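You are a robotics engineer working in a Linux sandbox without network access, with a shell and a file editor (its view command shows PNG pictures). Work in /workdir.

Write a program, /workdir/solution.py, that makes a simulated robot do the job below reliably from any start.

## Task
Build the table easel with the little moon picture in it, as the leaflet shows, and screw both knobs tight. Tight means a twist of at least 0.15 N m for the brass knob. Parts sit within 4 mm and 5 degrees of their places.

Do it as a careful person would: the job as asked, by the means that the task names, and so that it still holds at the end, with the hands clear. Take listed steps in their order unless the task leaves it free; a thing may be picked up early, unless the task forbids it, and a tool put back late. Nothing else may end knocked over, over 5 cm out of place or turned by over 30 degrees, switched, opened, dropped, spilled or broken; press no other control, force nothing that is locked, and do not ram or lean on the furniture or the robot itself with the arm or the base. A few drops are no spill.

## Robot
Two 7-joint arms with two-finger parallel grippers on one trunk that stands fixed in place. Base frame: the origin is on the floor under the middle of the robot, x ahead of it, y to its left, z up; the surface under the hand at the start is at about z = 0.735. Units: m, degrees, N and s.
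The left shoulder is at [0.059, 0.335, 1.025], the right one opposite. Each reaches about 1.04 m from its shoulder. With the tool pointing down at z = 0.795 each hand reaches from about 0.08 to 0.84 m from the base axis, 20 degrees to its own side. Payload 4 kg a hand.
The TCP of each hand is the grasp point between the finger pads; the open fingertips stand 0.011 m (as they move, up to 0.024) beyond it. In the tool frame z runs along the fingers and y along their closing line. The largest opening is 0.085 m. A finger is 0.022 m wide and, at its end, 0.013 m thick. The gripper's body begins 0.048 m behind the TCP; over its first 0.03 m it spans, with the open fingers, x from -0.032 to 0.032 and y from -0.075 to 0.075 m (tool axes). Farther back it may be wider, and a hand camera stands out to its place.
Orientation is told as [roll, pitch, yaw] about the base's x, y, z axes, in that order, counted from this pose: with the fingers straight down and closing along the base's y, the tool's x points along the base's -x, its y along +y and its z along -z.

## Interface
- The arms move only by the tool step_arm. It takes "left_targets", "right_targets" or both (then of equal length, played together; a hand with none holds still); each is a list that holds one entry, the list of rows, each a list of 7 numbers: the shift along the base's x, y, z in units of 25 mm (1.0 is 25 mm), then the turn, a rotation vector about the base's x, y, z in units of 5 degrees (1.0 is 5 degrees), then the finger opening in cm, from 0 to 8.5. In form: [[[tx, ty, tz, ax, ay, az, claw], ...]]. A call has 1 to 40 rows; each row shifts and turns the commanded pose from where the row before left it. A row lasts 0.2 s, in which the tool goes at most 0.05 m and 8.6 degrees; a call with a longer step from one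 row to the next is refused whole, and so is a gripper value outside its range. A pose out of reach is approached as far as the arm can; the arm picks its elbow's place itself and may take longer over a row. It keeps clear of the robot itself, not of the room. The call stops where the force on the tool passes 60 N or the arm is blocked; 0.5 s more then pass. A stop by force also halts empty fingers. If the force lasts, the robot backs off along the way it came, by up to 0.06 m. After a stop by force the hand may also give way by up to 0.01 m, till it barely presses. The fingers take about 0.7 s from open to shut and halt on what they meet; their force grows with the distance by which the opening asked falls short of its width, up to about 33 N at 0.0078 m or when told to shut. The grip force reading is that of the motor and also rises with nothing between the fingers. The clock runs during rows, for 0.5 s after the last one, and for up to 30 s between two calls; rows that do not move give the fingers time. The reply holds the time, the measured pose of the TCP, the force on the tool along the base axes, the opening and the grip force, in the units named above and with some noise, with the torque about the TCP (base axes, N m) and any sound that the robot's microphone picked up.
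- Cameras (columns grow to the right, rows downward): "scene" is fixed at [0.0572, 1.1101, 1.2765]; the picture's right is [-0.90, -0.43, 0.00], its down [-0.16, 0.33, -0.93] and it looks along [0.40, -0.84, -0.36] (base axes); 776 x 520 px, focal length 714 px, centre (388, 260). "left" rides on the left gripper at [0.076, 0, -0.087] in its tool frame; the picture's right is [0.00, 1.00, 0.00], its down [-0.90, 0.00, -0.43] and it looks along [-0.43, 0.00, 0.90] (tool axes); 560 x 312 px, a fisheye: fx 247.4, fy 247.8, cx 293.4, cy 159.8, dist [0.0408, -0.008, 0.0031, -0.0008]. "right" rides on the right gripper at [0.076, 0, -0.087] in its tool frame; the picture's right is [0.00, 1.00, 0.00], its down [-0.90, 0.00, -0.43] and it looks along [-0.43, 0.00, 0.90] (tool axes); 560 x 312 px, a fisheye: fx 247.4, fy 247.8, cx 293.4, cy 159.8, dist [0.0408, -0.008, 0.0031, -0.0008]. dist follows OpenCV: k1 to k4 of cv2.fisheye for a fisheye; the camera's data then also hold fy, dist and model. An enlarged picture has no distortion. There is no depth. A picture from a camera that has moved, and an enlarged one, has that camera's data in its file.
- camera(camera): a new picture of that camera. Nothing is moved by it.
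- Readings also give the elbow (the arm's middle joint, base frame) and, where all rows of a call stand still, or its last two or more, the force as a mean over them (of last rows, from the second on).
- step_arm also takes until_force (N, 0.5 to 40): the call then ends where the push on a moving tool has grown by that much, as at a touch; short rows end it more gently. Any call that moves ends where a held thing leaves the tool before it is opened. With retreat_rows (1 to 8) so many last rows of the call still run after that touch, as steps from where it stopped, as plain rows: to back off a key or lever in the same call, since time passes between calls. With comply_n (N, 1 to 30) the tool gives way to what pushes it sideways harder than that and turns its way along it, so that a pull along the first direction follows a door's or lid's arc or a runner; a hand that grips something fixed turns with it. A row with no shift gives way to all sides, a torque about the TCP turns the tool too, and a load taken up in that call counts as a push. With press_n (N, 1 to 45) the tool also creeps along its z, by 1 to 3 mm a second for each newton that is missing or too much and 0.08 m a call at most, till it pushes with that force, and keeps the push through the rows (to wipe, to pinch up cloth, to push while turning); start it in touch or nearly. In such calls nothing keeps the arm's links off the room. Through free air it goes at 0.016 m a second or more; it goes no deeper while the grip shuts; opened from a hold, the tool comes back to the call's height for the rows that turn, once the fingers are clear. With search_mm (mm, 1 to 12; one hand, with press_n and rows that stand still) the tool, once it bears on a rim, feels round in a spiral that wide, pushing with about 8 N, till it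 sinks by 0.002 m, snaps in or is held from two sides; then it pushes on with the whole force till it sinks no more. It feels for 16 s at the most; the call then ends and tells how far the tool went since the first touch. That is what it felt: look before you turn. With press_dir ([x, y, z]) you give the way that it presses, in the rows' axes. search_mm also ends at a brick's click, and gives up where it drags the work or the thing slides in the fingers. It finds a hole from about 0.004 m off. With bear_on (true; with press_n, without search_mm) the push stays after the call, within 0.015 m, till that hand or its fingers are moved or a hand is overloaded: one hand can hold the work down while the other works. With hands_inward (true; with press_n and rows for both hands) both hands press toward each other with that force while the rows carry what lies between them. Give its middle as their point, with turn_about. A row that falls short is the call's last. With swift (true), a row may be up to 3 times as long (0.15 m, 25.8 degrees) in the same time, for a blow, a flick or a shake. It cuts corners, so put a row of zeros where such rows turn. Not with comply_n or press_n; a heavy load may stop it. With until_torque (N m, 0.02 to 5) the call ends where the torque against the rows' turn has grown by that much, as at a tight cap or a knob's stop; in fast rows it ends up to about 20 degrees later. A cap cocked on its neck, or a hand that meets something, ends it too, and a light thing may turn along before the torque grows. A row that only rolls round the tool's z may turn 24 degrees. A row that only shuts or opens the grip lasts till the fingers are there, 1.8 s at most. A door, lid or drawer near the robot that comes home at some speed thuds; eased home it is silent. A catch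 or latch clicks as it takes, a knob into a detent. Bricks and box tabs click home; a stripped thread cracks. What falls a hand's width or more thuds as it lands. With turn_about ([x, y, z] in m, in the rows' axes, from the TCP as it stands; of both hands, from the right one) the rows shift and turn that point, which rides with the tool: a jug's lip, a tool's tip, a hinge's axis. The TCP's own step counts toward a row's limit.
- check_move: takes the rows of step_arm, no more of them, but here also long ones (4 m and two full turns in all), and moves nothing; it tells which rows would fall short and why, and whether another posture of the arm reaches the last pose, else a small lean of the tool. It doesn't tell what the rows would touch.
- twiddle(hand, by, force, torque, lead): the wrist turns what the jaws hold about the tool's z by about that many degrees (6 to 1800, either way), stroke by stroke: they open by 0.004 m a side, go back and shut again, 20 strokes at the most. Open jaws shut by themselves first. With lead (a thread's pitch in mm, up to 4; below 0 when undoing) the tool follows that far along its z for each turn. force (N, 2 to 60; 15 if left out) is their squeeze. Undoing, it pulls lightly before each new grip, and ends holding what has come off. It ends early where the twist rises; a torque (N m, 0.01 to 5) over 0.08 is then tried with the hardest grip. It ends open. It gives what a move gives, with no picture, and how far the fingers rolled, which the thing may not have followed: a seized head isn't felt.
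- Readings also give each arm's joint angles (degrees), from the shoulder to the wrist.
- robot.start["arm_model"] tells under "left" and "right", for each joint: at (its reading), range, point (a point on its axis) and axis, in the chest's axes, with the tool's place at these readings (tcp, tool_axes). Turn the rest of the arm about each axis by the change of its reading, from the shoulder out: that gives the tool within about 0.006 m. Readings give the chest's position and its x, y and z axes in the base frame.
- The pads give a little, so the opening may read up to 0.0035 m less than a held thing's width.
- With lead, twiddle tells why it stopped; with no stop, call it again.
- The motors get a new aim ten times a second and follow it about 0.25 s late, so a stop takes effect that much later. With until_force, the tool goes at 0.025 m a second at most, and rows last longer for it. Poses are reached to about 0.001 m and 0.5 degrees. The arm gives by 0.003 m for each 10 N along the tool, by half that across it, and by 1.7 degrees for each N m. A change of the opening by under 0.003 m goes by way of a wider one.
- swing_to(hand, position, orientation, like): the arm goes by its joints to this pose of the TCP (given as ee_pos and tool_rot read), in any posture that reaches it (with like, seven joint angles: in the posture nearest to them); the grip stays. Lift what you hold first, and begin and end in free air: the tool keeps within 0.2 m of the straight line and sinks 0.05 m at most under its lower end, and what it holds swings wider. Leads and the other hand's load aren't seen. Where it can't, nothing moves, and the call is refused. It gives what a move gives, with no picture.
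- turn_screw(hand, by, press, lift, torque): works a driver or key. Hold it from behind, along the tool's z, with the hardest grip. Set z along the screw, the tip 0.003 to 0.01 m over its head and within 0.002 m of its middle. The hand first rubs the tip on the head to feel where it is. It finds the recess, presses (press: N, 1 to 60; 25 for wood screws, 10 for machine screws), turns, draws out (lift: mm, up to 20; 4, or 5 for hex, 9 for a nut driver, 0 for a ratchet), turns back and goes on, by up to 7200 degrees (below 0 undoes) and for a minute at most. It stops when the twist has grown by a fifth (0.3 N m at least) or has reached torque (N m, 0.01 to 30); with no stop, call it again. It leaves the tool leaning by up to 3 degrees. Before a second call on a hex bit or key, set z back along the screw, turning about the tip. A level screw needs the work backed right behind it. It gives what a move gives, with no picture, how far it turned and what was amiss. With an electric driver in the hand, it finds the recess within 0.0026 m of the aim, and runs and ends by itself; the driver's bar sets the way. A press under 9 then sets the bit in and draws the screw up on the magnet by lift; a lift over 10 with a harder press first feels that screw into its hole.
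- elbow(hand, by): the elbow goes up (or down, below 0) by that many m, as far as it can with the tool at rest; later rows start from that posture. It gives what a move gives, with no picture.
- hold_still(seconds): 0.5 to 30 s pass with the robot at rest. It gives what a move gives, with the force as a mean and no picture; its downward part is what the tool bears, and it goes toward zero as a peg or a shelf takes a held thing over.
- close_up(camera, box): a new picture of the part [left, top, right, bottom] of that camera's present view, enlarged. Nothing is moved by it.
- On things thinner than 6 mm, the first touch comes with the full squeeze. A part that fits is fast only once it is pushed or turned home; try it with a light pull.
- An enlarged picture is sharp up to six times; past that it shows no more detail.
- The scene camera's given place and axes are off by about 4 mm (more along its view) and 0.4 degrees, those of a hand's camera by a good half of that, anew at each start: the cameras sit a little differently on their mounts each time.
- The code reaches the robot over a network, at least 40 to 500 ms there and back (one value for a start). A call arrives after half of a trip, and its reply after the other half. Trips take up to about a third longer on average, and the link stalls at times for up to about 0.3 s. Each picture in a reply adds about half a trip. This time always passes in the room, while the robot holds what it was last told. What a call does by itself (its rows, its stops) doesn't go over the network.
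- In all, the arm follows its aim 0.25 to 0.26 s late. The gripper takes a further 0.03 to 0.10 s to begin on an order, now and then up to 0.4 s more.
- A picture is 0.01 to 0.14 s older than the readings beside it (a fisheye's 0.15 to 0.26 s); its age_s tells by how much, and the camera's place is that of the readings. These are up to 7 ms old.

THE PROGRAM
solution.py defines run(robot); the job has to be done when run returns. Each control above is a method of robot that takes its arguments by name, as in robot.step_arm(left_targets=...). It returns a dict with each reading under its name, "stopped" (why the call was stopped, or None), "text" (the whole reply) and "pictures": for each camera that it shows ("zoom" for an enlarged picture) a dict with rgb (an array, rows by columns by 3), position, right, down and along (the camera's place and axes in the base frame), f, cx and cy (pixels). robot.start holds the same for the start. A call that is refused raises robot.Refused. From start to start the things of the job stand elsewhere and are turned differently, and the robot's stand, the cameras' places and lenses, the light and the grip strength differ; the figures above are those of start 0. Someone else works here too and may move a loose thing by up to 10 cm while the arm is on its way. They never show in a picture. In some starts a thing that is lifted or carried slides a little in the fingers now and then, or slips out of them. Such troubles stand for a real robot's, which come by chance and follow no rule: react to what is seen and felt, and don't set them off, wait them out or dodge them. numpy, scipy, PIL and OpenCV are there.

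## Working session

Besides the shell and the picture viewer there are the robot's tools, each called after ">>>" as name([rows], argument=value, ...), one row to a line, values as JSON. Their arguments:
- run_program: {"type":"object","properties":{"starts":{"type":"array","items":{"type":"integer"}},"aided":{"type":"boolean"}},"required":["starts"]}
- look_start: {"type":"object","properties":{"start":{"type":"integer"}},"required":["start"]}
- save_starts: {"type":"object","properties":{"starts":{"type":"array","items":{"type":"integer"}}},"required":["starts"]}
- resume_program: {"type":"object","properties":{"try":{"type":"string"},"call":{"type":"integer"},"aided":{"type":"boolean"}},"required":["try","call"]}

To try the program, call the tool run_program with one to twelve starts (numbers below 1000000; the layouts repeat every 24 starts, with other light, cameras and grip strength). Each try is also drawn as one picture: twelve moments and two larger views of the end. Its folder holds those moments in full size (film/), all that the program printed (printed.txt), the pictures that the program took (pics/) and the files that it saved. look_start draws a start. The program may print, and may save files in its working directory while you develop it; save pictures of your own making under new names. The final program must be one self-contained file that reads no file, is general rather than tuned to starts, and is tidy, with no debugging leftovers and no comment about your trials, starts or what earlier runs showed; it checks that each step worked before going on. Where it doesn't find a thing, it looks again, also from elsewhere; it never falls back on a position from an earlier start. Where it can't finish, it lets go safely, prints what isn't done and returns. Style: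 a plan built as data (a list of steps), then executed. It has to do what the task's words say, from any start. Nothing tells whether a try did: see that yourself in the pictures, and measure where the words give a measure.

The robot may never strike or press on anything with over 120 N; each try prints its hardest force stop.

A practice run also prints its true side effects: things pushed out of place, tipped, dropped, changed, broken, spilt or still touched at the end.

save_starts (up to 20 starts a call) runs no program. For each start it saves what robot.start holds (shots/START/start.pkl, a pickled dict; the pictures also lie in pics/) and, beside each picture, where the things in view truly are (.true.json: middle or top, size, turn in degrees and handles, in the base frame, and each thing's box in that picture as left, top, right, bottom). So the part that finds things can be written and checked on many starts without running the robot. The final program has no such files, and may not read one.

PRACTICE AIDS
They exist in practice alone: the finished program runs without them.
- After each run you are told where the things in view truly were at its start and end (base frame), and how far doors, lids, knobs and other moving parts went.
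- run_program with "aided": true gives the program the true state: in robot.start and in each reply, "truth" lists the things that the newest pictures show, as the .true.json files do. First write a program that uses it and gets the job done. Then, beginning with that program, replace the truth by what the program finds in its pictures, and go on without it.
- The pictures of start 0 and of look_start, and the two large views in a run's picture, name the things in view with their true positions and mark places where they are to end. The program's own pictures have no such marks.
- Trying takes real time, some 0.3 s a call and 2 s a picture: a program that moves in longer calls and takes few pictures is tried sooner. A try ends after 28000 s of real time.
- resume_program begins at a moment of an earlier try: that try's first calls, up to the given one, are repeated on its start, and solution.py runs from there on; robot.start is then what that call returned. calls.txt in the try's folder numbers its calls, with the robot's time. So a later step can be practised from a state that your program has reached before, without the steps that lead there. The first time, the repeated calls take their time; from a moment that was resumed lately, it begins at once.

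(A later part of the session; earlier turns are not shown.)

```bash
cd /workdir; python3 - <<'E'
import sys; sys.path.insert(0,'dev')
from sub import sub
sub('src/50_handling.py','''    part = work.held(arm)
    share = work.refit(part, views, IN_HAND, arm.pose, SMALL_SLIPS, MEDIUM)
''','''    part = work.held(arm)
    if part.shape is KNOB:
        views = views[:1]
        share = work.refit(part, views, SQUARE_IN_HAND, arm.pose, windows=FINE)
        if share > 0.82:
            return share
    share = work.refit(part, views, IN_HAND, arm.pose, SMALL_SLIPS, MEDIUM)
''')
sub('src/50_handling.py','IN_HAND = (2, 0.8, 2, 0.5, 2, 0.5)\n','IN_HAND = (2, 0.8, 2, 0.5, 2, 0.5)\nSQUARE_IN_HAND = (2, 0.4, 0.5, 0.02, 0.02, 0.02)\n')
sub('src/70_mounting.py','find_in_hand(work, arm, views[:1] if part.shape is KNOB else views)','find_in_hand(work, arm, views)')
sub('src/70_mounting.py','work.refit(part, views, (2, 0.4, 0.5, 0.02, 0.02, 0.02), arm.pose, windows=FINE)','work.refit(part, views, SQUARE_IN_HAND, arm.pose, windows=FINE)')
sub('src/70_mounting.py','if not part.shape.near(part.local, inverse(grip.pose), 3 * MM, 7):','if not part.shape.near(part.local, inverse(grip.pose), 3.5 * MM, 7):')
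E
grep -H "anyhow" runs/02[5-8]*/trace.txt | sed -E 's/runs\///; s/\/trace.txt: +anyhow//; s/np\.//g' | cut -c1-170
```

```text
028_start24 mast [130, 131] ('(489.4 201.3 745.3 | -91.2 88.5 -83.4)', 0, False_, [0.86, 0.0]) cpu3
028_start24 mast [133, 135, 137] ('(493.9 200.9 743.2 | -103.4 89.1 -95.3)', 0, True_, [0.73, 0.86, 0.87]) cpu1
028_start24 top bar [299, 300] ('(544.2 -144.8 736.0 | 3.4 -0.4 -73.0)', 0, True_, [0.0, 0.73]) cpu8
028_start24 top bar [302, 304, 306] ('(544.0 -144.9 734.9 | -0.1 -0.1 -72.6)', 0, True_, [0.87, 0.87, 0.93]) cpu5
028_start24 knob [357, 358] ('(503.5 296.9 747.1 | -175.4 -3.6 179.7)', 2, False_, [0.88, 0.0]) cpu3
028_start24 knob [360, 363, 366] ('(502.6 296.8 736.4 | 0.9 5.3 36.8)', 0, False_, [0.95, 0.94, 0.91]) cpu1
028_start25 mast [81, 82] ('(356.5 101.6 741.8 | -84.0 88.3 -84.4)', 0, True_, [0.92, 0.91]) cpu3
028_start25 mast [84, 86, 89] ('(357.1 102.4 743.5 | -60.6 89.9 -61.0)', 0, True_, [0.83, 0.9, 0.87]) cpu2
028_start25 ledge [187, 188] ('(415.8 -209.7 748.5 | -178.6 -0.8 163.7)', 2, False_, [0.0, 0.9]) cpu7
028_start25 ledge [190, 194, 198] ('(415.4 -210.5 734.8 | 0.1 -0.0 -16.5)', 0, True_, [0.94, 0.87, 0.97]) cpu4
028_start28 mast [104, 105] ('(504.8 19.1 741.9 | 96.3 89.2 106.9)', 0, True_, [0.94, 0.89]) cpu3
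028_start28 mast [107, 111, 113] ('(504.2 19.2 743.1 | -80.4 89.0 -69.6)', 0, True_, [0.83, 0.89, 0.89]) cpu1
028_start28 ledge [171, 172] ('(563.2 -156.4 732.7 | 2.7 -1.4 -5.9)', 0, False_, [0.0, 0.77]) cpu7
028_start28 ledge [174, 176, 178] ('(562.8 -158.7 734.2 | -0.4 -0.4 -5.3)', 0, True_, [0.8, 0.86, 0.73]) cpu6
028_start32 mast [146, 147] ('(495.1 140.7 739.8 | -93.2 88.3 -59.5)', 0, False_, [0.93, 0.0]) cpu2
028_start32 mast [149, 151, 153] ('(494.5 141.0 742.6 | -92.6 89.1 -58.9)', 0, True_, [0.7, 0.9, 0.88]) cpu1
028_start32 knob [320, 321] ('(461.4 307.9 728.7 | 4.3 1.5 119.8)', 0, False_, [0.94, 0.0]) cpu1
028_start32 knob [323, 328, 330] ('(462.9 309.2 748.0 | 179.9 1.2 36.4)', 2, False_, [0.87, 0.88, 0.91]) cpu1
028_start41 mast [63, 64] ('(398.6 64.2 742.6 | 89.0 87.6 93.3)', 0, True_, [0.86, 0.88]) cpu3
028_start41 mast [66, 68, 70] ('(398.3 63.4 742.8 | 174.2 89.7 178.6)', 0, True_, [0.74, 0.86, 0.84]) cpu2
028_start41 mast [90, 91] ('(459.3 87.0 743.0 | 168.3 89.3 172.3)', 0, True_, [0.91, 0.88]) cpu3
028_start41 mast [93, 95, 97] ('(458.5 86.8 742.8 | -111.9 89.8 -107.5)', 0, True_, [0.88, 0.83, 0.83]) cpu2
028_start51 ledge [140, 141] ('(497.9 -174.3 730.3 | 1.2 0.6 -7.2)', 0, False_, [0.0, 0.84]) cpu6
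028_start51 ledge [143, 145, 147] ('(498.6 -176.3 734.7 | 0.2 -0.0 -7.4)', 0, True_, [0.93, 0.93, 0.84]) cpu4
```

```bash
cd /workdir/dev; export OMP_NUM_THREADS=1; cat > k3.py <<'E'
from u4 import *
ims=[]
for r,ns,c in (('028_start32',(323,328,330),(.463,.308)),('028_start24',(360,363,366),(.5026,.2968))):
    D=views(r); P=poses(r); vs=[mkview(D[n]) for n in ns]; w=state(r,ns[0],D,P); part=min(w.all(KNOB),key=lambda p:np.linalg.norm(p.middle[:2]-c)); scr=w.screens(part)
    best={}
    for t,rest in KNOB.rests:
        for yaw in range(0,360,45 if t==1 else 360):
          for spread in (ON_TABLE,ANYHOW):
            g=on_table(*c,yaw)@shift(*-apply(rest,KNOB.middle)[:2])@rest
            p=fit(KNOB,g,vs,scr,spread,windows=MEDIUM); s=support(KNOB,p,vs,scr,.8)
            if s>best.get((t,spread),((-99,),))[0]: best[t,spread]=s,p
    for (t,sp),(s,p) in best.items():
        print(r,t,sp==ON_TABLE,fmt(p),np.round(s,2),[round(float(support(KNOB,p,[v],scr,.8)[1]),2) for v in vs],[round(float(support(KNOB,p,[v],scr,.3)[1]),2) for v in vs])
        if sp==ON_TABLE and t==0 or t==2 and sp!=ON_TABLE:
          for v in vs:
            u=v.project(np.r_[c,.744]).astype(int); h=int(25*v.pixels_per_mm(p[:3,3])); im=cv2.copyMakeBorder(overlay(v,[(KNOB,p)],1,scr),h,h,h,h,0)[u[1]:u[1]+2*h,u[0]:u[0]+2*h]; ims.append(cv2.resize(im,(260,260)))
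sheet(ims,6)
E
python3 k3.py
```

```text
028_start32 0 True (462.8 309.3 735.3 | 0.0 -0.0 -25.0) [94.35  0.91] [0.93, 0.9, 0.87] [0.8, 0.69, 0.65]
028_start32 0 False (463.4 309.2 735.9 | 0.3 -3.1 -21.7) [92.53  0.95] [0.93, 0.97, 0.97] [0.82, 0.85, 0.86]
028_start32 1 True (466.4 305.1 747.8 | 18.7 90.0 151.4) [17.44  0.54] [0.72, 0.42, 0.43] [0.59, 0.33, 0.34]
028_start32 1 False (458.7 313.0 746.9 | 179.2 54.3 140.2) [105.81   0.79] [0.66, 0.83, 0.82] [0.43, 0.6, 0.73]
028_start32 2 True (462.1 309.2 752.9 | -180.0 0.0 135.6) [22.33  0.55] [0.77, 0.37, 0.38] [0.57, 0.23, 0.22]
028_start32 2 False (462.9 309.2 747.9 | -179.6 -0.8 144.6) [105.02   0.9 ] [0.89, 0.9, 0.92] [0.73, 0.74, 0.78]
028_start24 0 True (503.4 297.3 735.2 | -0.0 -0.0 17.2) [82.44  0.86] [0.95, 0.81, 0.75] [0.76, 0.56, 0.5]
028_start24 0 False (502.8 296.9 736.4 | -1.0 5.0 19.5) [116.05   0.95] [0.96, 0.95, 0.92] [0.8, 0.85, 0.76]
028_start24 1 True (494.3 303.9 747.8 | -144.8 90.0 -179.8) [13.74  0.53] [0.57, 0.52, 0.49] [0.36, 0.32, 0.36]
028_start24 1 False (507.3 293.9 743.6 | 140.5 77.6 -80.5) [59.04  0.75] [0.63, 0.87, 0.79] [0.47, 0.62, 0.54]
028_start24 2 True (503.4 297.3 752.9 | -180.0 -0.0 -162.8) [34.31  0.6 ] [0.85, 0.36, 0.48] [0.64, 0.26, 0.32]
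028_start24 2 False (503.6 297.5 748.6 | -176.2 -2.1 178.5) [115.81   0.93] [0.96, 0.88, 0.91] [0.8, 0.66, 0.72]
```

View /tmp/m.png

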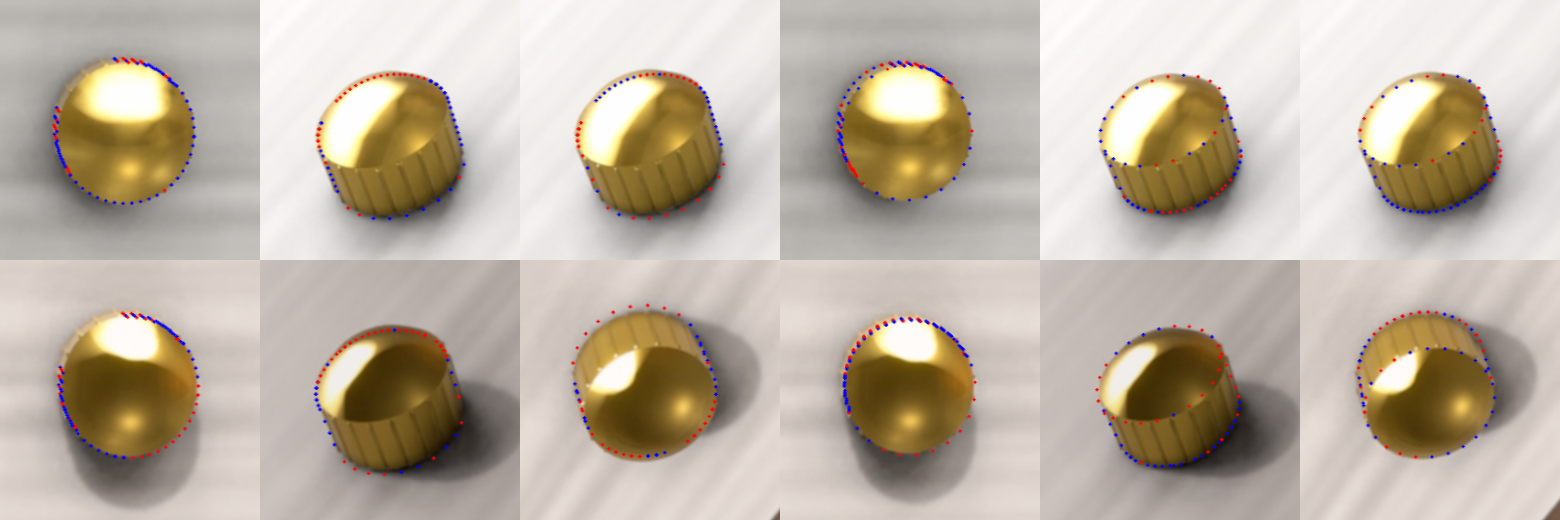

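```bash
cd /workdir; python3 - <<'E'
import sys; sys.path.insert(0,'dev')
from sub import sub
sub('src/20_shapes.py','''    foot = circle(np.eye(4), 12.6, 24)
    foot[:, 2], foot[:, 3] = unit(foot[:, 0]), -Z
''','''    foot, shoulder = circle(np.eye(4), 12.6, 24), circle(shift(z=0.012), 12.6, 24)
    foot[:, 2], foot[:, 3] = unit(foot[:, 0]), -Z
    shoulder[:, 2] = shoulder[:, 3] = foot[:, 2]
''')
sub('src/20_shapes.py','''    return Shape('knob', Boxes.spans((-12, 12, -12, 12, 0, 18)), [turned(side + dome), foot], brass, rests,
                 ALL_ROUND, inset=3.5)''','''    return Shape('knob', Boxes.spans((-12, 12, -12, 12, 0, 18)), [turned(side + dome), foot, shoulder], brass,
                 rests, ALL_ROUND, inset=3.5)''')
sub('src/60_finding.py','''def search_anyhow(work, part, views, area, ruled_out, enough):
    """The pose of a part that may lie any way up, on other things or on its way into the easel; or None."""
    shape, screens, seat = part.shape, work.screens(part), work.one(BASE).pose @ SEAT
    taken = work.room.at(shift(z=-0.005)) + ruled_out
''','''def search_anyhow(work, part, views, area, ruled_out, roughly):
    """The pose of a part that may lie any way up, on other things or on its way into the easel; or None."""
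    shape, screens, seat = part.shape, work.screens(part), work.one(BASE).pose @ SEAT
    taken = work.room.at(shift(z=-0.005)) + ruled_out
    enough, lowest = (0.4, TABLE_Z - 0.012) if roughly else (0.6, TABLE_Z - 0.003)
''')
sub('src/60_finding.py','''        return has_room(shape, pose, taken) and (rests or caught_at(work, shape, pose) is not None)
''','''        return (apply(pose, shape.edges[:, 0])[:, 2].min() > lowest and has_room(shape, pose, taken)
                and (rests or caught_at(work, shape, pose) is not None))
''')
sub('src/60_finding.py','work.area, ruled_out, 0.4)','work.area, ruled_out, roughly=True)')
sub('src/60_finding.py','area, Boxes(), 0.6)','area, Boxes(), roughly=False)')
E
cd dev; export OMP_NUM_THREADS=1; python3 k3.py; python3 k2.py | awk '{print}' | cut -c1-100 | sed -E 's/\| fix//' | paste - - | cut -c1-220
```

```text
028_start32 0 True (462.9 309.2 735.3 | 0.0 0.0 -25.2) [96.91  0.89] [0.92, 0.88, 0.85] [0.79, 0.69, 0.64]
028_start32 0 False (463.1 309.6 736.2 | 0.7 -0.3 -9.6) [104.5    0.93] [0.91, 0.94, 0.94] [0.77, 0.84, 0.78]
028_start32 1 True (460.2 304.2 747.8 | 168.4 90.0 -127.2) [16.46  0.51] [0.7, 0.42, 0.43] [0.57, 0.27, 0.3]
028_start32 1 False (465.7 313.5 742.1 | 39.9 81.5 -100.2) [73.5   0.74] [0.65, 0.78, 0.8] [0.39, 0.56, 0.57]
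028_start32 2 True (462.2 309.9 752.9 | -180.0 0.0 151.2) [11.77  0.5 ] [0.68, 0.36, 0.4] [0.47, 0.25, 0.26]
028_start32 2 False (462.7 309.2 748.0 | -179.6 -0.3 149.4) [116.    0.9] [0.9, 0.89, 0.91] [0.77, 0.7, 0.72]
028_start24 0 True (503.4 297.2 735.3 | -0.0 0.0 20.4) [86.1   0.84] [0.94, 0.81, 0.74] [0.74, 0.57, 0.47]
028_start24 0 False (502.9 296.8 736.3 | -1.6 4.1 19.5) [119.08   0.93] [0.95, 0.9, 0.91] [0.8, 0.76, 0.69]
028_start24 1 True (510.6 291.5 747.7 | 131.2 90.0 -87.5) [12.96  0.51] [0.27, 0.5, 0.77] [0.18, 0.39, 0.55]
028_start24 1 False (508.8 297.8 742.7 | -62.5 81.4 120.9) [56.66  0.7 ] [0.75, 0.76, 0.58] [0.53, 0.57, 0.33]
028_start24 2 True (503.4 297.4 752.9 | -180.0 -0.0 -169.9) [30.3   0.57] [0.83, 0.36, 0.45] [0.58, 0.26, 0.27]
028_start24 2 False (503.5 297.5 748.6 | -176.5 -1.5 177.2) [123.93   0.92] [0.94, 0.87, 0.92] [0.74, 0.65, 0.77]
028 24 382 true [ 2. -1. -0.] 0  [ 0.3 -0.4 -0.2] [0.91, 0.65] (5.3 -0.2 12.4 | -0.6 25.7 -179.	028 24 386 true [ 1. -0. -1.] 0  [ 0.1  0.1 -0.5] [0.92, 0.67, 0.88] (4.9 0.2 12.1 | -0.6 23.0 
028 24 499 true [0. 0. 1.] 0  [-1.   0.3  0.2] [0.94, 0.1] (4.1 0.3 13.0 | 0.3 21.5 179.9)0.87	028 24 505 true [0. 0. 0.] 0  [-1.2  0.4  0.3] [0.92, 0.34, 0.56] (-1.3 0.4 16.8 | 0.2 0.4 180.
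028 25 356 true [ 0. -0.  0.] 0  [-0.2  0.6 -0. ] [0.94, 0.74] (5.3 0.8 11.9 | -0.2 26.0 -179.9	028 25 361 true [0. 0. 0.] 0  [-0.4  0.2 -0.4] [0.95, 0.76, 0.8] (4.5 0.3 12.4 | -0.3 24.1 -179
028 25 469 true [ 6. -0. -0.] -20  [ 1.6 -0.2 -0.9] [0.52] (4.0 -0.2 16.3 | -0.2 -18.8 179.9)0.	028 25 499 true [ 0. -0. -0.] 0  [ 0.7  0.8 -0.2] [0.97, 0.78] (0.6 0.8 16.1 | 0.1 0.3 180.0)0.
028 25 504 true [ 0. -1. -0.] 0  [ 0.8  0.6 -0.3] [0.96, 0.78] (6.3 0.7 12.0 | -0.5 27.2 -179.8	028 26 342 true [1. 0. 2.] 0  [ 1.1 -0.3  0.7] [0.96, 0.68] (0.9 -0.3 17.1 | 0.1 0.1 -180.0)0.9
028 26 348 true [0. 1. 2.] 0  [ 0.6 -0.2  1.1] [0.97, 0.79, 0.76] (5.8 -0.2 13.3 | 0.4 25.9 179	028 26 456 true [ 1. -1.  1.] 0  [ 1.1 -1.   0.2] [0.94, 0.27] (1.0 -1.0 16.6 | 0.3 0.5 180.0)0
028 26 462 true [ 1. -0.  1.] 0  [ 1.2 -0.2 -0.3] [0.97, 0.22, 0.69] (6.8 -0.2 11.6 | 0.0 26.2 	028 29 363 true [0. 0. 1.] 0  [-0.3  0.1  0.5] [0.87, 0.83] (4.6 0.1 13.6 | -0.1 25.1 -179.9)0.
028 29 366 true [-0.  0.  1.] 0  [ 0.2 -0.2  0.5] [0.92, 0.8, 0.47] (5.4 -0.3 12.6 | -0.3 25.5 	028 29 477 true [-0.  0.  0.] 0  [-0.   0.1  0.5] [0.93, 0.75] (-0.2 0.1 17.0 | 0.1 0.7 -180.0)
028 29 481 true [1. 0. 1.] 0  [-0.1  0.9  0.2] [0.94, 0.78, 0.83] (4.6 1.2 12.5 | 0.0 24.1 -180	028 30 325 true [ 2. -1. -1.] 0  [ 1.3 -0.2 -1.3] [0.92, 0.81] (1.3 -0.2 14.9 | -0.3 0.4 -180.0
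028 30 328 true [ 3. -0. -1.] 0  [ 1.4 -0.4 -1.2] [0.92, 0.73, 0.68] (7.0 -0.4 10.4 | -0.1 26.9	028 30 335 true [ 2.  0. -1.] 0  [ 0.9 -0.3 -0.9] [0.94] (0.8 -0.3 15.6 | -0.3 1.0 -180.0)0.95
028 30 355 true [1. 0. 0.] 0  [ 0.  -0.3 -0.3] [0.96, 0.73] (4.7 -0.4 12.0 | -0.2 27.0 -180.0)0	028 30 358 true [ 1.  0. -0.] 0  [-0.2 -0.  -0.8] [0.94, 0.9, 0.91] (5.0 -0.1 11.3 | -0.2 26.7 
028 30 465 true [5. 0. 2.] -20  [0.8 0.5 0.3] [0.5] (3.5 0.5 17.9 | 0.3 -18.5 -180.0)0.97	028 30 488 true [-1.  0.  1.] 0  [-0.4 -0.1  0.9] [0.92, 0.77] (4.8 0.1 13.3 | -0.3 26.3 -179.9
028 30 491 true [-1. -0.  1.] 0  [-0.7 -0.  -0.1] [0.97, 0.84, 0.84] (4.9 0.2 12.3 | -0.1 26.2 	028 32 345 true [0. 1. 0.] 0  [ 0.  -1.3  0.1] [0.94, 0.82] (5.4 -1.1 12.3 | -0.6 25.9 -179.9)0
028 32 349 true [ 1. -0.  0.] 0  [ 0.3 -1.4 -0.3] [0.93] (0.0 -1.5 16.4 | -0.5 0.8 -180.0)0.95	028 32 369 true [ 1. -0.  1.] 0  [ 0.1 -1.1 -0.7] [0.94, 0.76] (3.3 -1.3 14.2 | 0.2 21.8 179.9)
028 32 373 true [ 1. -0.  0.] 0  [-0.1 -0.8 -1. ] [0.95, 0.85, 0.23] (0.0 -0.8 15.1 | -0.0 0.8 	028 36 287 true [ 4. -0.  2.] -19  [1.7 0.1 0.4] [0.62] (3.9 0.2 18.2 | -0.2 -18.7 -180.0)0.98
028 36 309 true [1. 0. 0.] 0  [ 1.  -0.6 -0.2] [0.97, 0.8] (0.9 -0.6 16.2 | 0.2 0.5 180.0)0.97	028 36 312 true [1. 0. 0.] 0  [ 0.9 -0.8 -0.2] [0.98, 0.76, 0.83] (5.7 -0.8 12.1 | 0.1 25.9 179
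028 36 420 true [ 3. -0.  2.] -20  [ 0.3 -0.5  0.8] [0.66] (2.2 -0.8 18.3 | -0.2 -19.2 180.0)0.	028 36 443 true [-1. -1. -0.] 0  [-1.3 -0.  -1.1] [0.98, 0.82] (3.5 0.0 11.4 | 0.3 28.1 179.9)0
028 36 447 true [-1.  0. -0.] 0  [-1.3  0.  -1.3] [0.96, 0.81, 0.82] (3.9 -0.1 11.3 | 0.1 28.2 	028 37 304 true [ 0.  0. -1.] 0  [-0.5  0.2 -1.2] [0.96, 0.79] (4.5 -0.1 11.6 | 0.7 26.7 179.8)
028 37 307 true [ 0.  0. -1.] 0  [-0.6  0.3 -1.2] [0.98, 0.77, 0.84] (4.9 0.2 11.5 | 0.4 27.3 1	028 37 412 true [ 2. -0.  1.] 0  [ 0.8 -0.5 -0.1] [0.95, 0.59] (0.7 -0.4 16.3 | 0.6 0.5 -180.0)
028 37 415 true [ 2. -1.  1.] 0  [0.7 0.1 0.2] [0.96, 0.49, 0.85] (6.1 -0.0 12.3 | 0.5 27.5 179	028 41 385 true [ 0. -0.  0.] 0  [-0.4 -0.3  0.7] [0.93, 0.55] (4.8 -0.5 13.1 | -0.1 26.4 -180.
028 41 389 true [ 0. -0.  1.] 0  [-0.  -0.3  0.4] [0.97, 0.71, 0.8] (5.2 -0.1 12.5 | 0.5 26.6 1	028 51 270 true [ 0. -1.  0.] 0  [-0.6 -0.2 -0.3] [0.96, 0.23] (-0.6 -0.1 16.0 | 0.2 0.3 180.0)
028 51 273 true [-0.  0.  1.] 0  [-0.5 -0.  -0.5] [0.97, 0.81, 0.66] (4.8 -0.1 12.0 | 1.2 26.8 	028 51 382 true [ 0. -1.  0.] 0  [-0.3  0.1 -0.3] [0.97, 0.21] (5.0 0.0 12.2 | 1.2 26.8 179.6)0
028 51 385 true [ 0. -0.  0.] 0  [-0.4 -0.3 -0.8] [0.98, 0.25, 0.75] (5.0 -0.2 11.7 | 1.2 27.0 	
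```

```bash
cd /workdir; python3 - <<'E'
import re,glob
for f in sorted(glob.glob('runs/0*/trace.txt')):
    L=open(f).read().split('\n'); mv=None
    for i,l in enumerate(L):
        if 'MOVE' in l: mv=l; lift=None
        if 'slipped out' in l and 'TROUBLE' in l:
            k=[j for j in range(i-6,i) if 'left the tool' in L[j]] or [i-2]
            x=L[k[0]]; m=re.search(r' ([LR]) (n\d+) p(\[.*?\])',x); 
            fr=re.search(r'from \((\S+ \S+ \S+)',mv or '')
            print(f.split('/')[1],l.split()[3],'from',fr and fr[1],'at',m and m[3],m and m[2],re.findall(r'STOP\[(row \d+)',x),x.split('/')[-3:-1])
E
grep -c "MOVE picture " runs/0*/trace.txt | grep -v ":0" | tr '\n' ' '; grep -h "TROUBLE" runs/025_start27/trace.txt runs/025_start31/trace.txt| sort | uniq -c | cut -c1-150
```

```text
025_start28 mast from 502.3 24.1 742.0 at [596.1, 43.6, 984.6] n22 ['row 7'] ['go', 'travel']
025_start28 knob from 643.3 190.8 735.0 at [643.6, 191.1, 760.0] n1 [] ['pick_up', 'set_claw']
026_start25 mast from 381.4 153.8 742.0 at [463.6, 115.6, 841.9] n33 ['row 12'] ['go', 'travel']
026_start32 knob from 461.7 310.2 735.0 at [471.4, 78.4, 986.6] n20 ['row 14'] ['go', 'travel']
026_start41 ledge from 465.6 -180.6 735.0 at [453.1, -34.8, 951.2] n7 ['row 7'] ['push_home', 'feel']
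026_start43 mast from 524.0 141.6 742.0 at [624.5, 141.4, 764.6] n1 [] ['pick_up', 'set_claw']
026_start43 ledge from 630.4 -184.7 735.0 at [630.8, -210.6, 772.0] n1 [] ['pick_up', 'set_claw']
026_start43 ledge from 629.4 -184.4 735.0 at [629.6, -210.7, 994.9] n21 ['row 7'] ['go', 'travel']
028_start24 mast from 600.6 214.6 742.0 at [593.1, 179.0, 882.3] n17 ['row 14'] ['go', 'travel']
028_start24 top from 540.2 -215.3 735.0 at [545.7, -36.0, 985.4] n19 ['row 14'] ['go', 'travel']
028_start24 knob from 505.7 298.1 735.0 at [504.2, 298.0, 801.6] n4 [] ['pick_up', 'pick_up']
028_start25 mast from 353.5 104.5 742.0 at [456.4, 100.9, 804.9] n4 [] ['pick_up', 'pick_up']
028_start25 ledge from 427.1 -186.3 735.0 at [420.1, -211.8, 849.8] n21 ['row 3'] ['go', 'travel']
028_start28 mast from 502.4 24.1 742.0 at [601.9, 36.6, 803.5] n4 [] ['pick_up', 'pick_up']
028_start28 ledge from 559.6 -181.2 735.0 at [560.6, -206.4, 931.5] n13 ['row 5'] ['go', 'travel']
028_start32 mast from 488.6 138.5 742.0 at [578.7, 192.2, 852.9] n24 ['row 3'] ['go', 'travel']
028_start32 knob from 462.0 310.5 735.0 at [461.0, 311.5, 801.0] n4 ['row 4'] ['pick_up', 'pick_up']
028_start41 mast from 399.1 65.0 742.0 at [498.7, 72.2, 802.6] n4 [] ['pick_up', 'pick_up']
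runs/025_start27/trace.txt:7 runs/025_start28/trace.txt:2 runs/025_start31/trace.txt:8 runs/026_start24/trace.txt:1 runs/026_start25/trace.txt:2 runs/026_start26/trace.txt:2 runs/026_start30/trace.txt:2 runs/026_start32/trace.txt:1 runs/026_start36/trace.txt:1 runs/026_start37/trace.txt:2 runs/026_start39/trace.txt:1 runs/026_start51/trace.txt:1 runs/028_start24/trace.txt:3 runs/028_start25/trace.txt:3 runs/028_start26/trace.txt:3 runs/028_start29/trace.txt:3 runs/028_start30/trace.txt:3 runs/028_start32/trace.txt:1 runs/028_start36/trace.txt:1 runs/028_start37/trace.txt:3 runs/028_start41/trace.txt:4 runs/028_start51/trace.txt:1       1 !! TROUBLE the knob does not come tight screw_tight/run_down
     14 !! TROUBLE the picture is not plain to see in the fingers mount/carry_out/line_up/measure_grip
      7 !! TROUBLE the right arm has no clear way screw_tight/review/park/go
```

```bash
cd /workdir; for s in 43 41 29 51 30; do echo "--- $s"; grep -n "==\|!!\|MOVE" runs/028_start$s/trace.txt | grep -B2 "!!" | grep -v "^--" | sed -E 's/grip \(.*\) from/from/' | cut -c1-170; done; dev/tr.sh 028_start43 95 125 200 | grep -v "^      "
```

```text
--- 43
159:== 4 put in the second mast call 113 cpu26
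165:   MOVE mast left from (541.9 49.2 742.0 | 104.2 90.0 123.6) to (620.4 -10.0 750.0 | 0.0 -10.0 1.3) mount
196:!! TROUBLE the mast is not plain to see mount/carry_out/line_up/measure
206:== 4 put in the second mast call 137 cpu34
209:!! TROUBLE CRASH Traceback (most recent call last):
--- 41
60:== 3 put in the first mast call 47 cpu25
63:   MOVE mast left from (399.1 65.0 742.0 | 67.1 90.0 71.1) to (501.1 -12.7 750.0 | 10.0 0.0 14.5) mount
77:!! TROUBLE the mast slipped out of the fingers mount/pick_up/pick_up/drive/order
87:== 3 put in the first mast call 60 cpu26
102:   MOVE mast left from (398.9 63.4 742.0 | 167.5 90.0 171.9) to (501.1 -12.7 750.0 | 10.0 0.0 14.5) mount
109:!! TROUBLE there is no room to grip the mast mount/pick_up/pick_up
119:== 3 put in the first mast call 75 cpu31
123:   MOVE mast left from (397.8 63.8 742.0 | 41.7 90.0 46.2) to (501.1 -12.7 750.0 | 10.0 0.0 14.5) mount
135:!! TROUBLE the fingers did not close on the mast as they should mount/pick_up/pick_up
376:== 6 stand the picture on the ledge call 243 cpu46
381:   MOVE picture left from (665.4 120.0 743.0 | -0.0 -0.0 -100.0) to (450.1 -20.8 799.1 | -10.6 -0.0 -165.4) mount
388:!! TROUBLE there is no room to grip the picture mount/pick_up/pick_up
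580:== 8 put the first knob on its stud call 367 cpu55
586:   MOVE knob left from (456.6 217.6 735.0 | -0.0 0.0 -1.5) to (508.0 -44.4 917.2 | 9.2 5.3 -15.2) mount
614:!! TROUBLE the knob has slid in the fingers mount/carry_out/line_up/measure/measure_grip
624:== 8 put the first knob on its stud call 392 cpu57
627:!! TROUBLE CRASH Traceback (most recent call last):
--- 29
1:== 0 find the table call 0 cpu1
14:== 1 find the parts call 12 cpu6
53:!! TROUBLE the base did not stay in its place find_parts/calibrate
293:   MOVE ledge left from (589.3 -66.7 735.0 | 0.0 -0.0 -89.7) to (631.2 115.7 784.3 | -10.0 -0.0 89.5) mount
341:== 6 stand the picture on the ledge call 240 cpu28
349:!! TROUBLE there is no way to move the picture mount/next_move
--- 51
171:== 5 slide the ledge down the masts call 120 cpu28
178:   MOVE ledge right from (519.9 -226.4 735.0 | 0.0 -0.0 -8.8) to (535.2 -25.0 784.5 | -10.0 0.0 89.9) mount
192:!! TROUBLE the fingers did not close on the ledge as they should mount/pick_up/pick_up
--- 30
456:== 8 put the first knob on its stud call 306 cpu37
463:   MOVE knob left from (725.6 383.9 735.0 | -0.0 0.0 -1.4) to (639.7 -10.3 917.2 | -0.0 -10.7 0.8) mount
490:!! TROUBLE the knob has slid in the fingers mount/carry_out/line_up/measure/measure_grip
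   refit base 0.87 (614.9 -59.5 735.0 | 0.0 -0.0 90.0) moved (0.5 -0.6 0.0 | 0.0 -0.0 -0.0) [0.0 0.83]
   refit mast 0.87 (607.4 -117.2 820.1 | 10.0 -2.8 -90.9) moved (7.5 -0.4 -4.3 | -0.1 -2.9 -0.5) [0.79 0.85]
97 t161.8 L n2 p[589.1 -87.9 930.4] r[-34.8 72.0 57.0] F[0.7 -0.3 -0.3] T[0.01 0.01 -0.01] w13.8   <line_up/settle>
98 t163.0 L n3 p[594.7 -87.4 902.4] r[-34.9 72.1 56.9] F[-0.4 0.7 -0.3] T[-0.01 -0.01 0.02] w13.8   <line_up/settle>
101 t166.8 R n13 p[481.0 -208.4 997.0] r[-38.8 -43.3 102.4] F[0.6 0.7 0.3] T[0.03 0.02 0.01] w85.3   <aim/tr>
   refit base 0.84 (614.3 -59.4 735.0 | -0.0 -0.0 90.1) moved (0.2 0.6 -0.0 | -0.0 -0.0 0.1) [0.0 0.81 0.77]
   refit mast 0.86 (613.8 -109.5 798.8 | 10.2 -0.0 -90.1) moved (0.2 0.7 1.6 | 0.2 -0.1 0.0) [0.79 0.82 0.8]
103 t168.2 L n2 p[593.2 -87.1 901.2] r[-34.9 72.2 56.8] F[-0.8 0.3 -0.5] T[-0.02 0.0 0.06] w13.8   <line_up/settle>
104 t169.4 {until_force: 4}  L n3 p[595.6 -87.7 890.6] r[-35.0 72.2 56.8] F[-0.1 0.4 0.0] T[-0.01 0.0 0.0] w13.8   <push_home/feel>
105 t172.4 {until_force: 2.5}  L n15 p[596.3 -87.7 885.5] r[-34.7 72.1 57.0] F[0.8 0.1 0.6] T[0.04 0.0 0.02] w13.8 STOP[row 12 (left hand): touch]  <push_home/feel>
106 t191.4 {press_n: 10 press_dir: [0.174 -0.0 -0.985] search_mm: 3}  L n3 p[602.5 -89.1 852.5] r[-37.1 72.3 54.3] F[2.3 -0.3 5.2] T[-0.24 -0.08 0.08] w13.8  [the left tool went since the first touch:
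107 t192.4 L n2 p[602.7 -89.6 852.7] r[-35.0 72.2 56.8] F[1.7 0.1 5.5] T[-0.25 -0.2 0.05] w13.8   <push_home/ease_in>
108 t194.6 {press_n: 10 press_dir: [0.174 -0.0 -0.985]}  L n8 p[602.7 -89.6 852.7] r[-35.0 72.2 56.7] F[-0.2 1.7 9.2] T[-0.2 -0.13 0.05] w13.8   <push_home/press>
109 t195.4 L n1 p[602.5 -89.3 852.6] r[-35.6 72.3 56.1] F[0.1 -0.7 7.7] T[-0.32 -0.18 0.0] w13.8   <release/open_and_leave>
110 t197.0 L n1 p[602.5 -89.3 852.7] r[-35.7 72.3 56.0] F[0.4 -0.1 0.6] T[0.01 -0.01 0.0] w31.9   <open_and_leave/set_claw>
111 t198.7 L n5 p[598.4 -29.8 859.9] r[-32.5 71.8 59.1] F[-0.2 -0.3 0.6] T[-0.01 0.01 0.04] w31.9   <release/open_and_leave>
   refit base 0.83 (615.5 -60.2 735.0 | -0.0 -0.0 91.3) moved (-0.8 -1.2 0.0 | 0.0 -0.0 1.2) [0.8 0.58]
   sits mast True (2.2 -0.5 1.7 | 0.2 1.2 0.9) [0.89 0.83]
== 4 put in the second mast call 113 cpu26
114 t202.8 L n15 p[549.5 332.5 1069.7] r[9.0 19.9 -177.2] F[-0.2 1.1 -0.6] T[0.02 0.01 -0.01] w31.9   <park/tr>
115 t204.0 L n1 p[548.9 332.0 1069.0] r[9.0 19.8 -177.3] F[-0.4 0.3 -0.1] T[-0.02 0.01 -0.01] w85.0   <park/set_claw>
116 t207.6 R n15 p[549.8 -331.1 1068.1] r[-8.9 19.5 177.9] F[-0.8 0.3 0.0] T[-0.01 0.03 0.02] w85.3   <park/tr>
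   MOVE mast left grip (-20.7 0.0 101.4 | 180.0 78.0 180.0) from (541.9 49.2 742.0 | 104.2 90.0 123.6) to (620.4 -10.0 750.0 | 0.0 -10.0 1.3) mount
119 t213.0 L n20 p[646.4 105.6 906.6] r[-5.0 2.9 29.6] F[0.5 -0.4 -0.3] T[-0.01 -0.01 0.03] w85.0   <aim/tr>
   refit mast 0.98 (541.8 49.7 742.0 | 152.5 90.0 172.0) moved (0.0 0.6 0.1 | -0.1 0.0 -0.0) [0.97]
121 t214.5 L n4 p[646.2 86.0 821.5] r[-0.3 11.9 19.5] F[0.6 0.5 0.0] T[0.01 0.01 0.0] w85.0   <go/tr>
   refit mast 0.93 (542.1 49.7 742.0 | 152.9 90.0 172.4) moved (0.0 -0.2 0.3 | 0.1 0.0 0.0) [0.9]
123 t215.9 L n1 p[646.1 86.1 821.8] r[-0.3 11.9 19.5] F[-0.3 0.0 0.3] T[0.01 0.02 0.01] w32.0   <pick_up/set_claw>
124 t217.1 L n3 p[645.7 86.4 796.7] r[0.1 12.3 19.6] F[-0.1 0.0 0.5] T[0.0 -0.02 0.02] w32.0   <pick_up/settle>
125 t218.1 L n2 p[645.7 86.2 797.0] r[0.4 11.8 19.6] F[-0.3 -0.3 0.5] T[0.04 0.01 -0.03] w32.0   <pick_up/settle>
```

```bash
cd /workdir; dev/tr.sh 028_start43 126 137 200 | grep -v "^      "; cd dev; python3 - <<'E'
from rl import *
for n,t in records('028_start43','truth'):
    if 126<n<138: print(n,[(x['centre'],x['yaw'],x['tilt']) for x in t if 'mast' in x['name']])
E
python3 show.py 028_start43 132 133 135 137
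```

```text
126 t220.3 {until_force: 6}  L n8 p[638.6 84.2 763.7] r[0.4 11.9 19.6] F[0.6 -0.1 0.9] T[0.0 0.03 0.02] w32.0   <pick_up/feel>
127 t221.5 L n1 p[638.6 84.2 764.0] r[0.4 11.9 19.6] F[-0.9 -0.2 -0.1] T[-0.04 -0.03 -0.01] w14.0   <pick_up/set_claw>
129 t223.2 L n4 p[638.7 84.2 803.8] r[0.4 11.9 19.6] F[-0.5 -0.8 -1.0] T[-0.03 -0.01 0.02] w14.0   <pick_up/pick_up>
130 t229.7 L n26 p[568.8 -12.1 917.8] r[3.2 -88.0 -1.5] F[0.6 0.2 0.3] T[0.01 -0.01 0.01] w14.0   <go/tr>
131 t232.0 R n7 p[573.0 -237.7 1021.7] r[-49.0 -0.1 174.7] F[0.3 -0.3 -0.5] T[0.0 0.0 -0.02] w85.3   <aim/tr>
   refit base 0.83 (615.0 -60.4 735.0 | -0.0 -0.0 91.2) moved (-0.2 0.5 -0.0 | -0.0 -0.0 -0.2) [0.0 0.73]
   refit mast False (608.2 -10.8 821.2 | 0.1 -10.0 1.7) moved (0.0 0.0 0.0 | 0.0 0.0 0.0) [0.25 0.2]
   refit mast False (608.2 -10.8 821.2 | 0.1 -10.0 1.7) moved (0.0 0.0 0.0 | 0.0 0.0 0.0) [0.25 0.2]
134 t237.5 R n12 p[479.8 -208.4 1010.3] r[-38.3 -43.1 102.2] F[0.4 0.0 0.1] T[0.0 0.01 -0.01] w85.3   <aim/tr>
   refit base 0.89 (615.7 -59.9 735.0 | 0.0 -0.0 91.6) moved (0.5 -0.7 0.0 | 0.0 -0.0 0.4) [0.0 0.77]
   refit mast False (608.2 -10.8 821.1 | 0.1 -10.0 1.7) moved (0.0 0.0 0.0 | 0.0 0.0 0.0) [0.25 0.29]
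   refit mast False (608.2 -10.8 821.1 | 0.1 -10.0 1.7) moved (0.0 0.0 0.0 | 0.0 0.0 0.0) [0.25 0.29]
136 t243.3 R n13 p[611.3 -179.6 1071.4] r[-30.1 -7.0 178.7] F[-0.2 -0.7 1.4] T[-0.01 -0.03 -0.01] w85.3   <aim/tr>
   refit base 0.84 (615.6 -60.1 735.0 | -0.0 -0.0 91.2) moved (-0.2 0.1 0.0 | -0.0 -0.0 -0.4) [0.0 0.7]
   refit mast False (608.3 -10.8 821.2 | 0.1 -10.0 1.6) moved (0.0 0.0 0.0 | 0.0 0.0 0.0) [0.25 0.15]
   refit mast False (608.3 -10.8 821.2 | 0.1 -10.0 1.6) moved (0.0 0.0 0.0 | 0.0 0.0 0.0) [0.25 0.15]
!! TROUBLE the mast is not plain to see mount/carry_out/line_up/measure
== 4 put in the second mast call 137 cpu34
128 [([0.709, 0.11, 0.742], -70.0, 90), ([0.605, -0.111, 0.839], -179.0, 11)]
132 [([0.578, -0.012, 0.996], -88.0, 10), ([0.605, -0.111, 0.839], -179.0, 11)]
133 [([0.578, -0.012, 0.996], -88.0, 10), ([0.605, -0.111, 0.839], -179.0, 11)]
135 [([0.578, -0.012, 0.996], -88.0, 10), ([0.605, -0.111, 0.839], -179.0, 11)]
137 [([0.578, -0.012, 0.996], -88.0, 10), ([0.605, -0.111, 0.839], -179.0, 11)]
132 right (560, 560, 3) px/mm 1.3  base 0.74 pict 0.75 pict 0.73 mast 0.19 mast 0.71 knob 0.82 knob 0.83
133 left (560, 560, 3) px/mm 5.0  mast 0.25
135 right (560, 560, 3) px/mm 1.6  base 0.79 pict 0.39 pict 0.69 mast 0.29 mast 0.73 knob 0.88 knob 0.31
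137 right (560, 560, 3) px/mm 1.4  base 0.79 pict 0.53 pict 0.71 mast 0.15 mast 0.47 knob 0.73 knob 0.76
```

View /tmp/m.png

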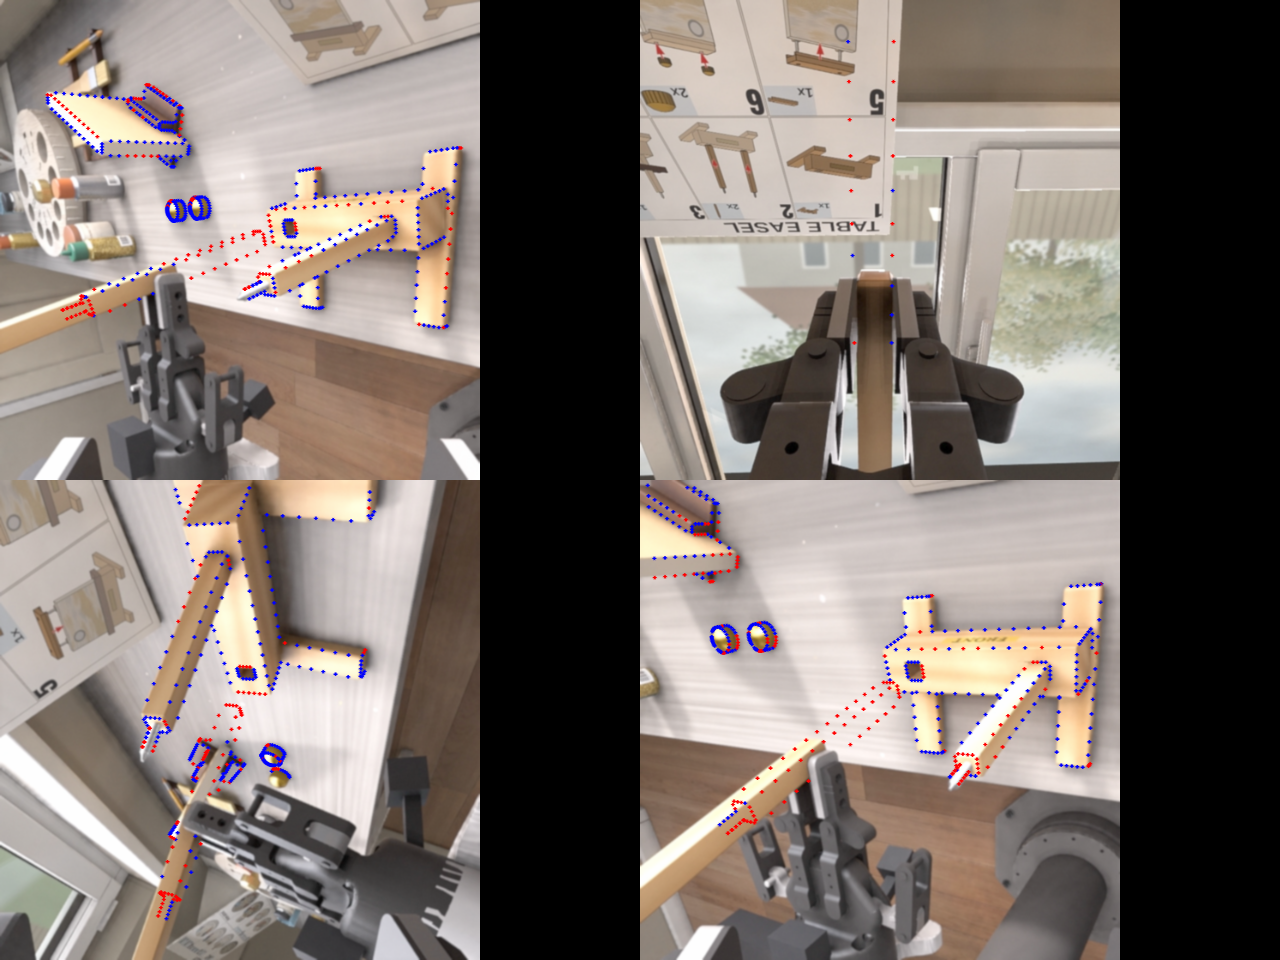

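```bash
cd /workdir/dev; export OMP_NUM_THREADS=1; cat > g1.py <<'E'
from u4 import *
NM={'mast':'easel mast','ledge':'easel ledge','top bar':'easel top bar','picture':'little moon picture'}
for r in sys.argv[1:]:
    D=views(r); P=poses(r); T=dict(records(r,'truth'))
    for n in sorted(D):
        if 'gripped_elsewhere' not in P[n][1]: continue
        w=state(r,n,D,P); arm=[a for a in w.arms if a.name==D[n]['arm']][0]
        part=min((p for p in w.parts if p.place is None and p.shape in (MAST,LEDGE,BAR,PICTURE)),key=lambda p:p.boxes().gap(finger_boxes(0).at(arm.pose),.3)); part.put(part.pose,arm)
        v=[mkview(D[n])]; shape=w.whole(part); scr=w.screens(part)
        def ev(s):
            p=fit(shape,part.pose@frame(s*shape.lengthwise),v,scr,IN_HAND,arm.pose,MEDIUM); return support(shape,p,v,scr,.8)
        E=[(ev(s/100),s) for s in range(-10,11) if abs(s)>1]; b=max(E); e0=ev(0)
        core=apply(part.pose,shape.core); core=core[v[0].shows(core,scr)]
        col=np.mean(shape.colour(*v[0].tint(v[0].project(core)[None]))[0]) if shape.colour and len(core) else -1
        t=min((x for x in T[n] if x['name']==NM[part.shape.name]),key=lambda x:np.linalg.norm(x['centre']-part.middle),default=None)
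        cs=part.shape.boxes.corners().reshape(-1,3); off=t and (apply(inverse(part.pose),np.array(t['centre']))-(cs.max(0)+cs.min(0))/2)@shape.lengthwise*1e3
        print(r[9:],n,part.shape.name[:4],'off%.0f'%(off or 0),'e0 %.0f %.2f'%e0,'best %.0f %.2f'%b[0],b[1],'col%.1f'%col,len(core))
E
(python3 g1.py 028_start28 028_start24 028_start25 028_start26 028_start29 028_start30 > /tmp/a.txt 2>&1 &  python3 g1.py 028_start32 028_start36 028_start37 028_start41 028_start43 028_start51 > /tmp/b.txt 2>&1; wait; cat /tmp/a.txt /tmp/b.txt | sort -k3,3 -s | paste - - | column -t | cut -c1-200)
```

```text
bash: column: command not found
```

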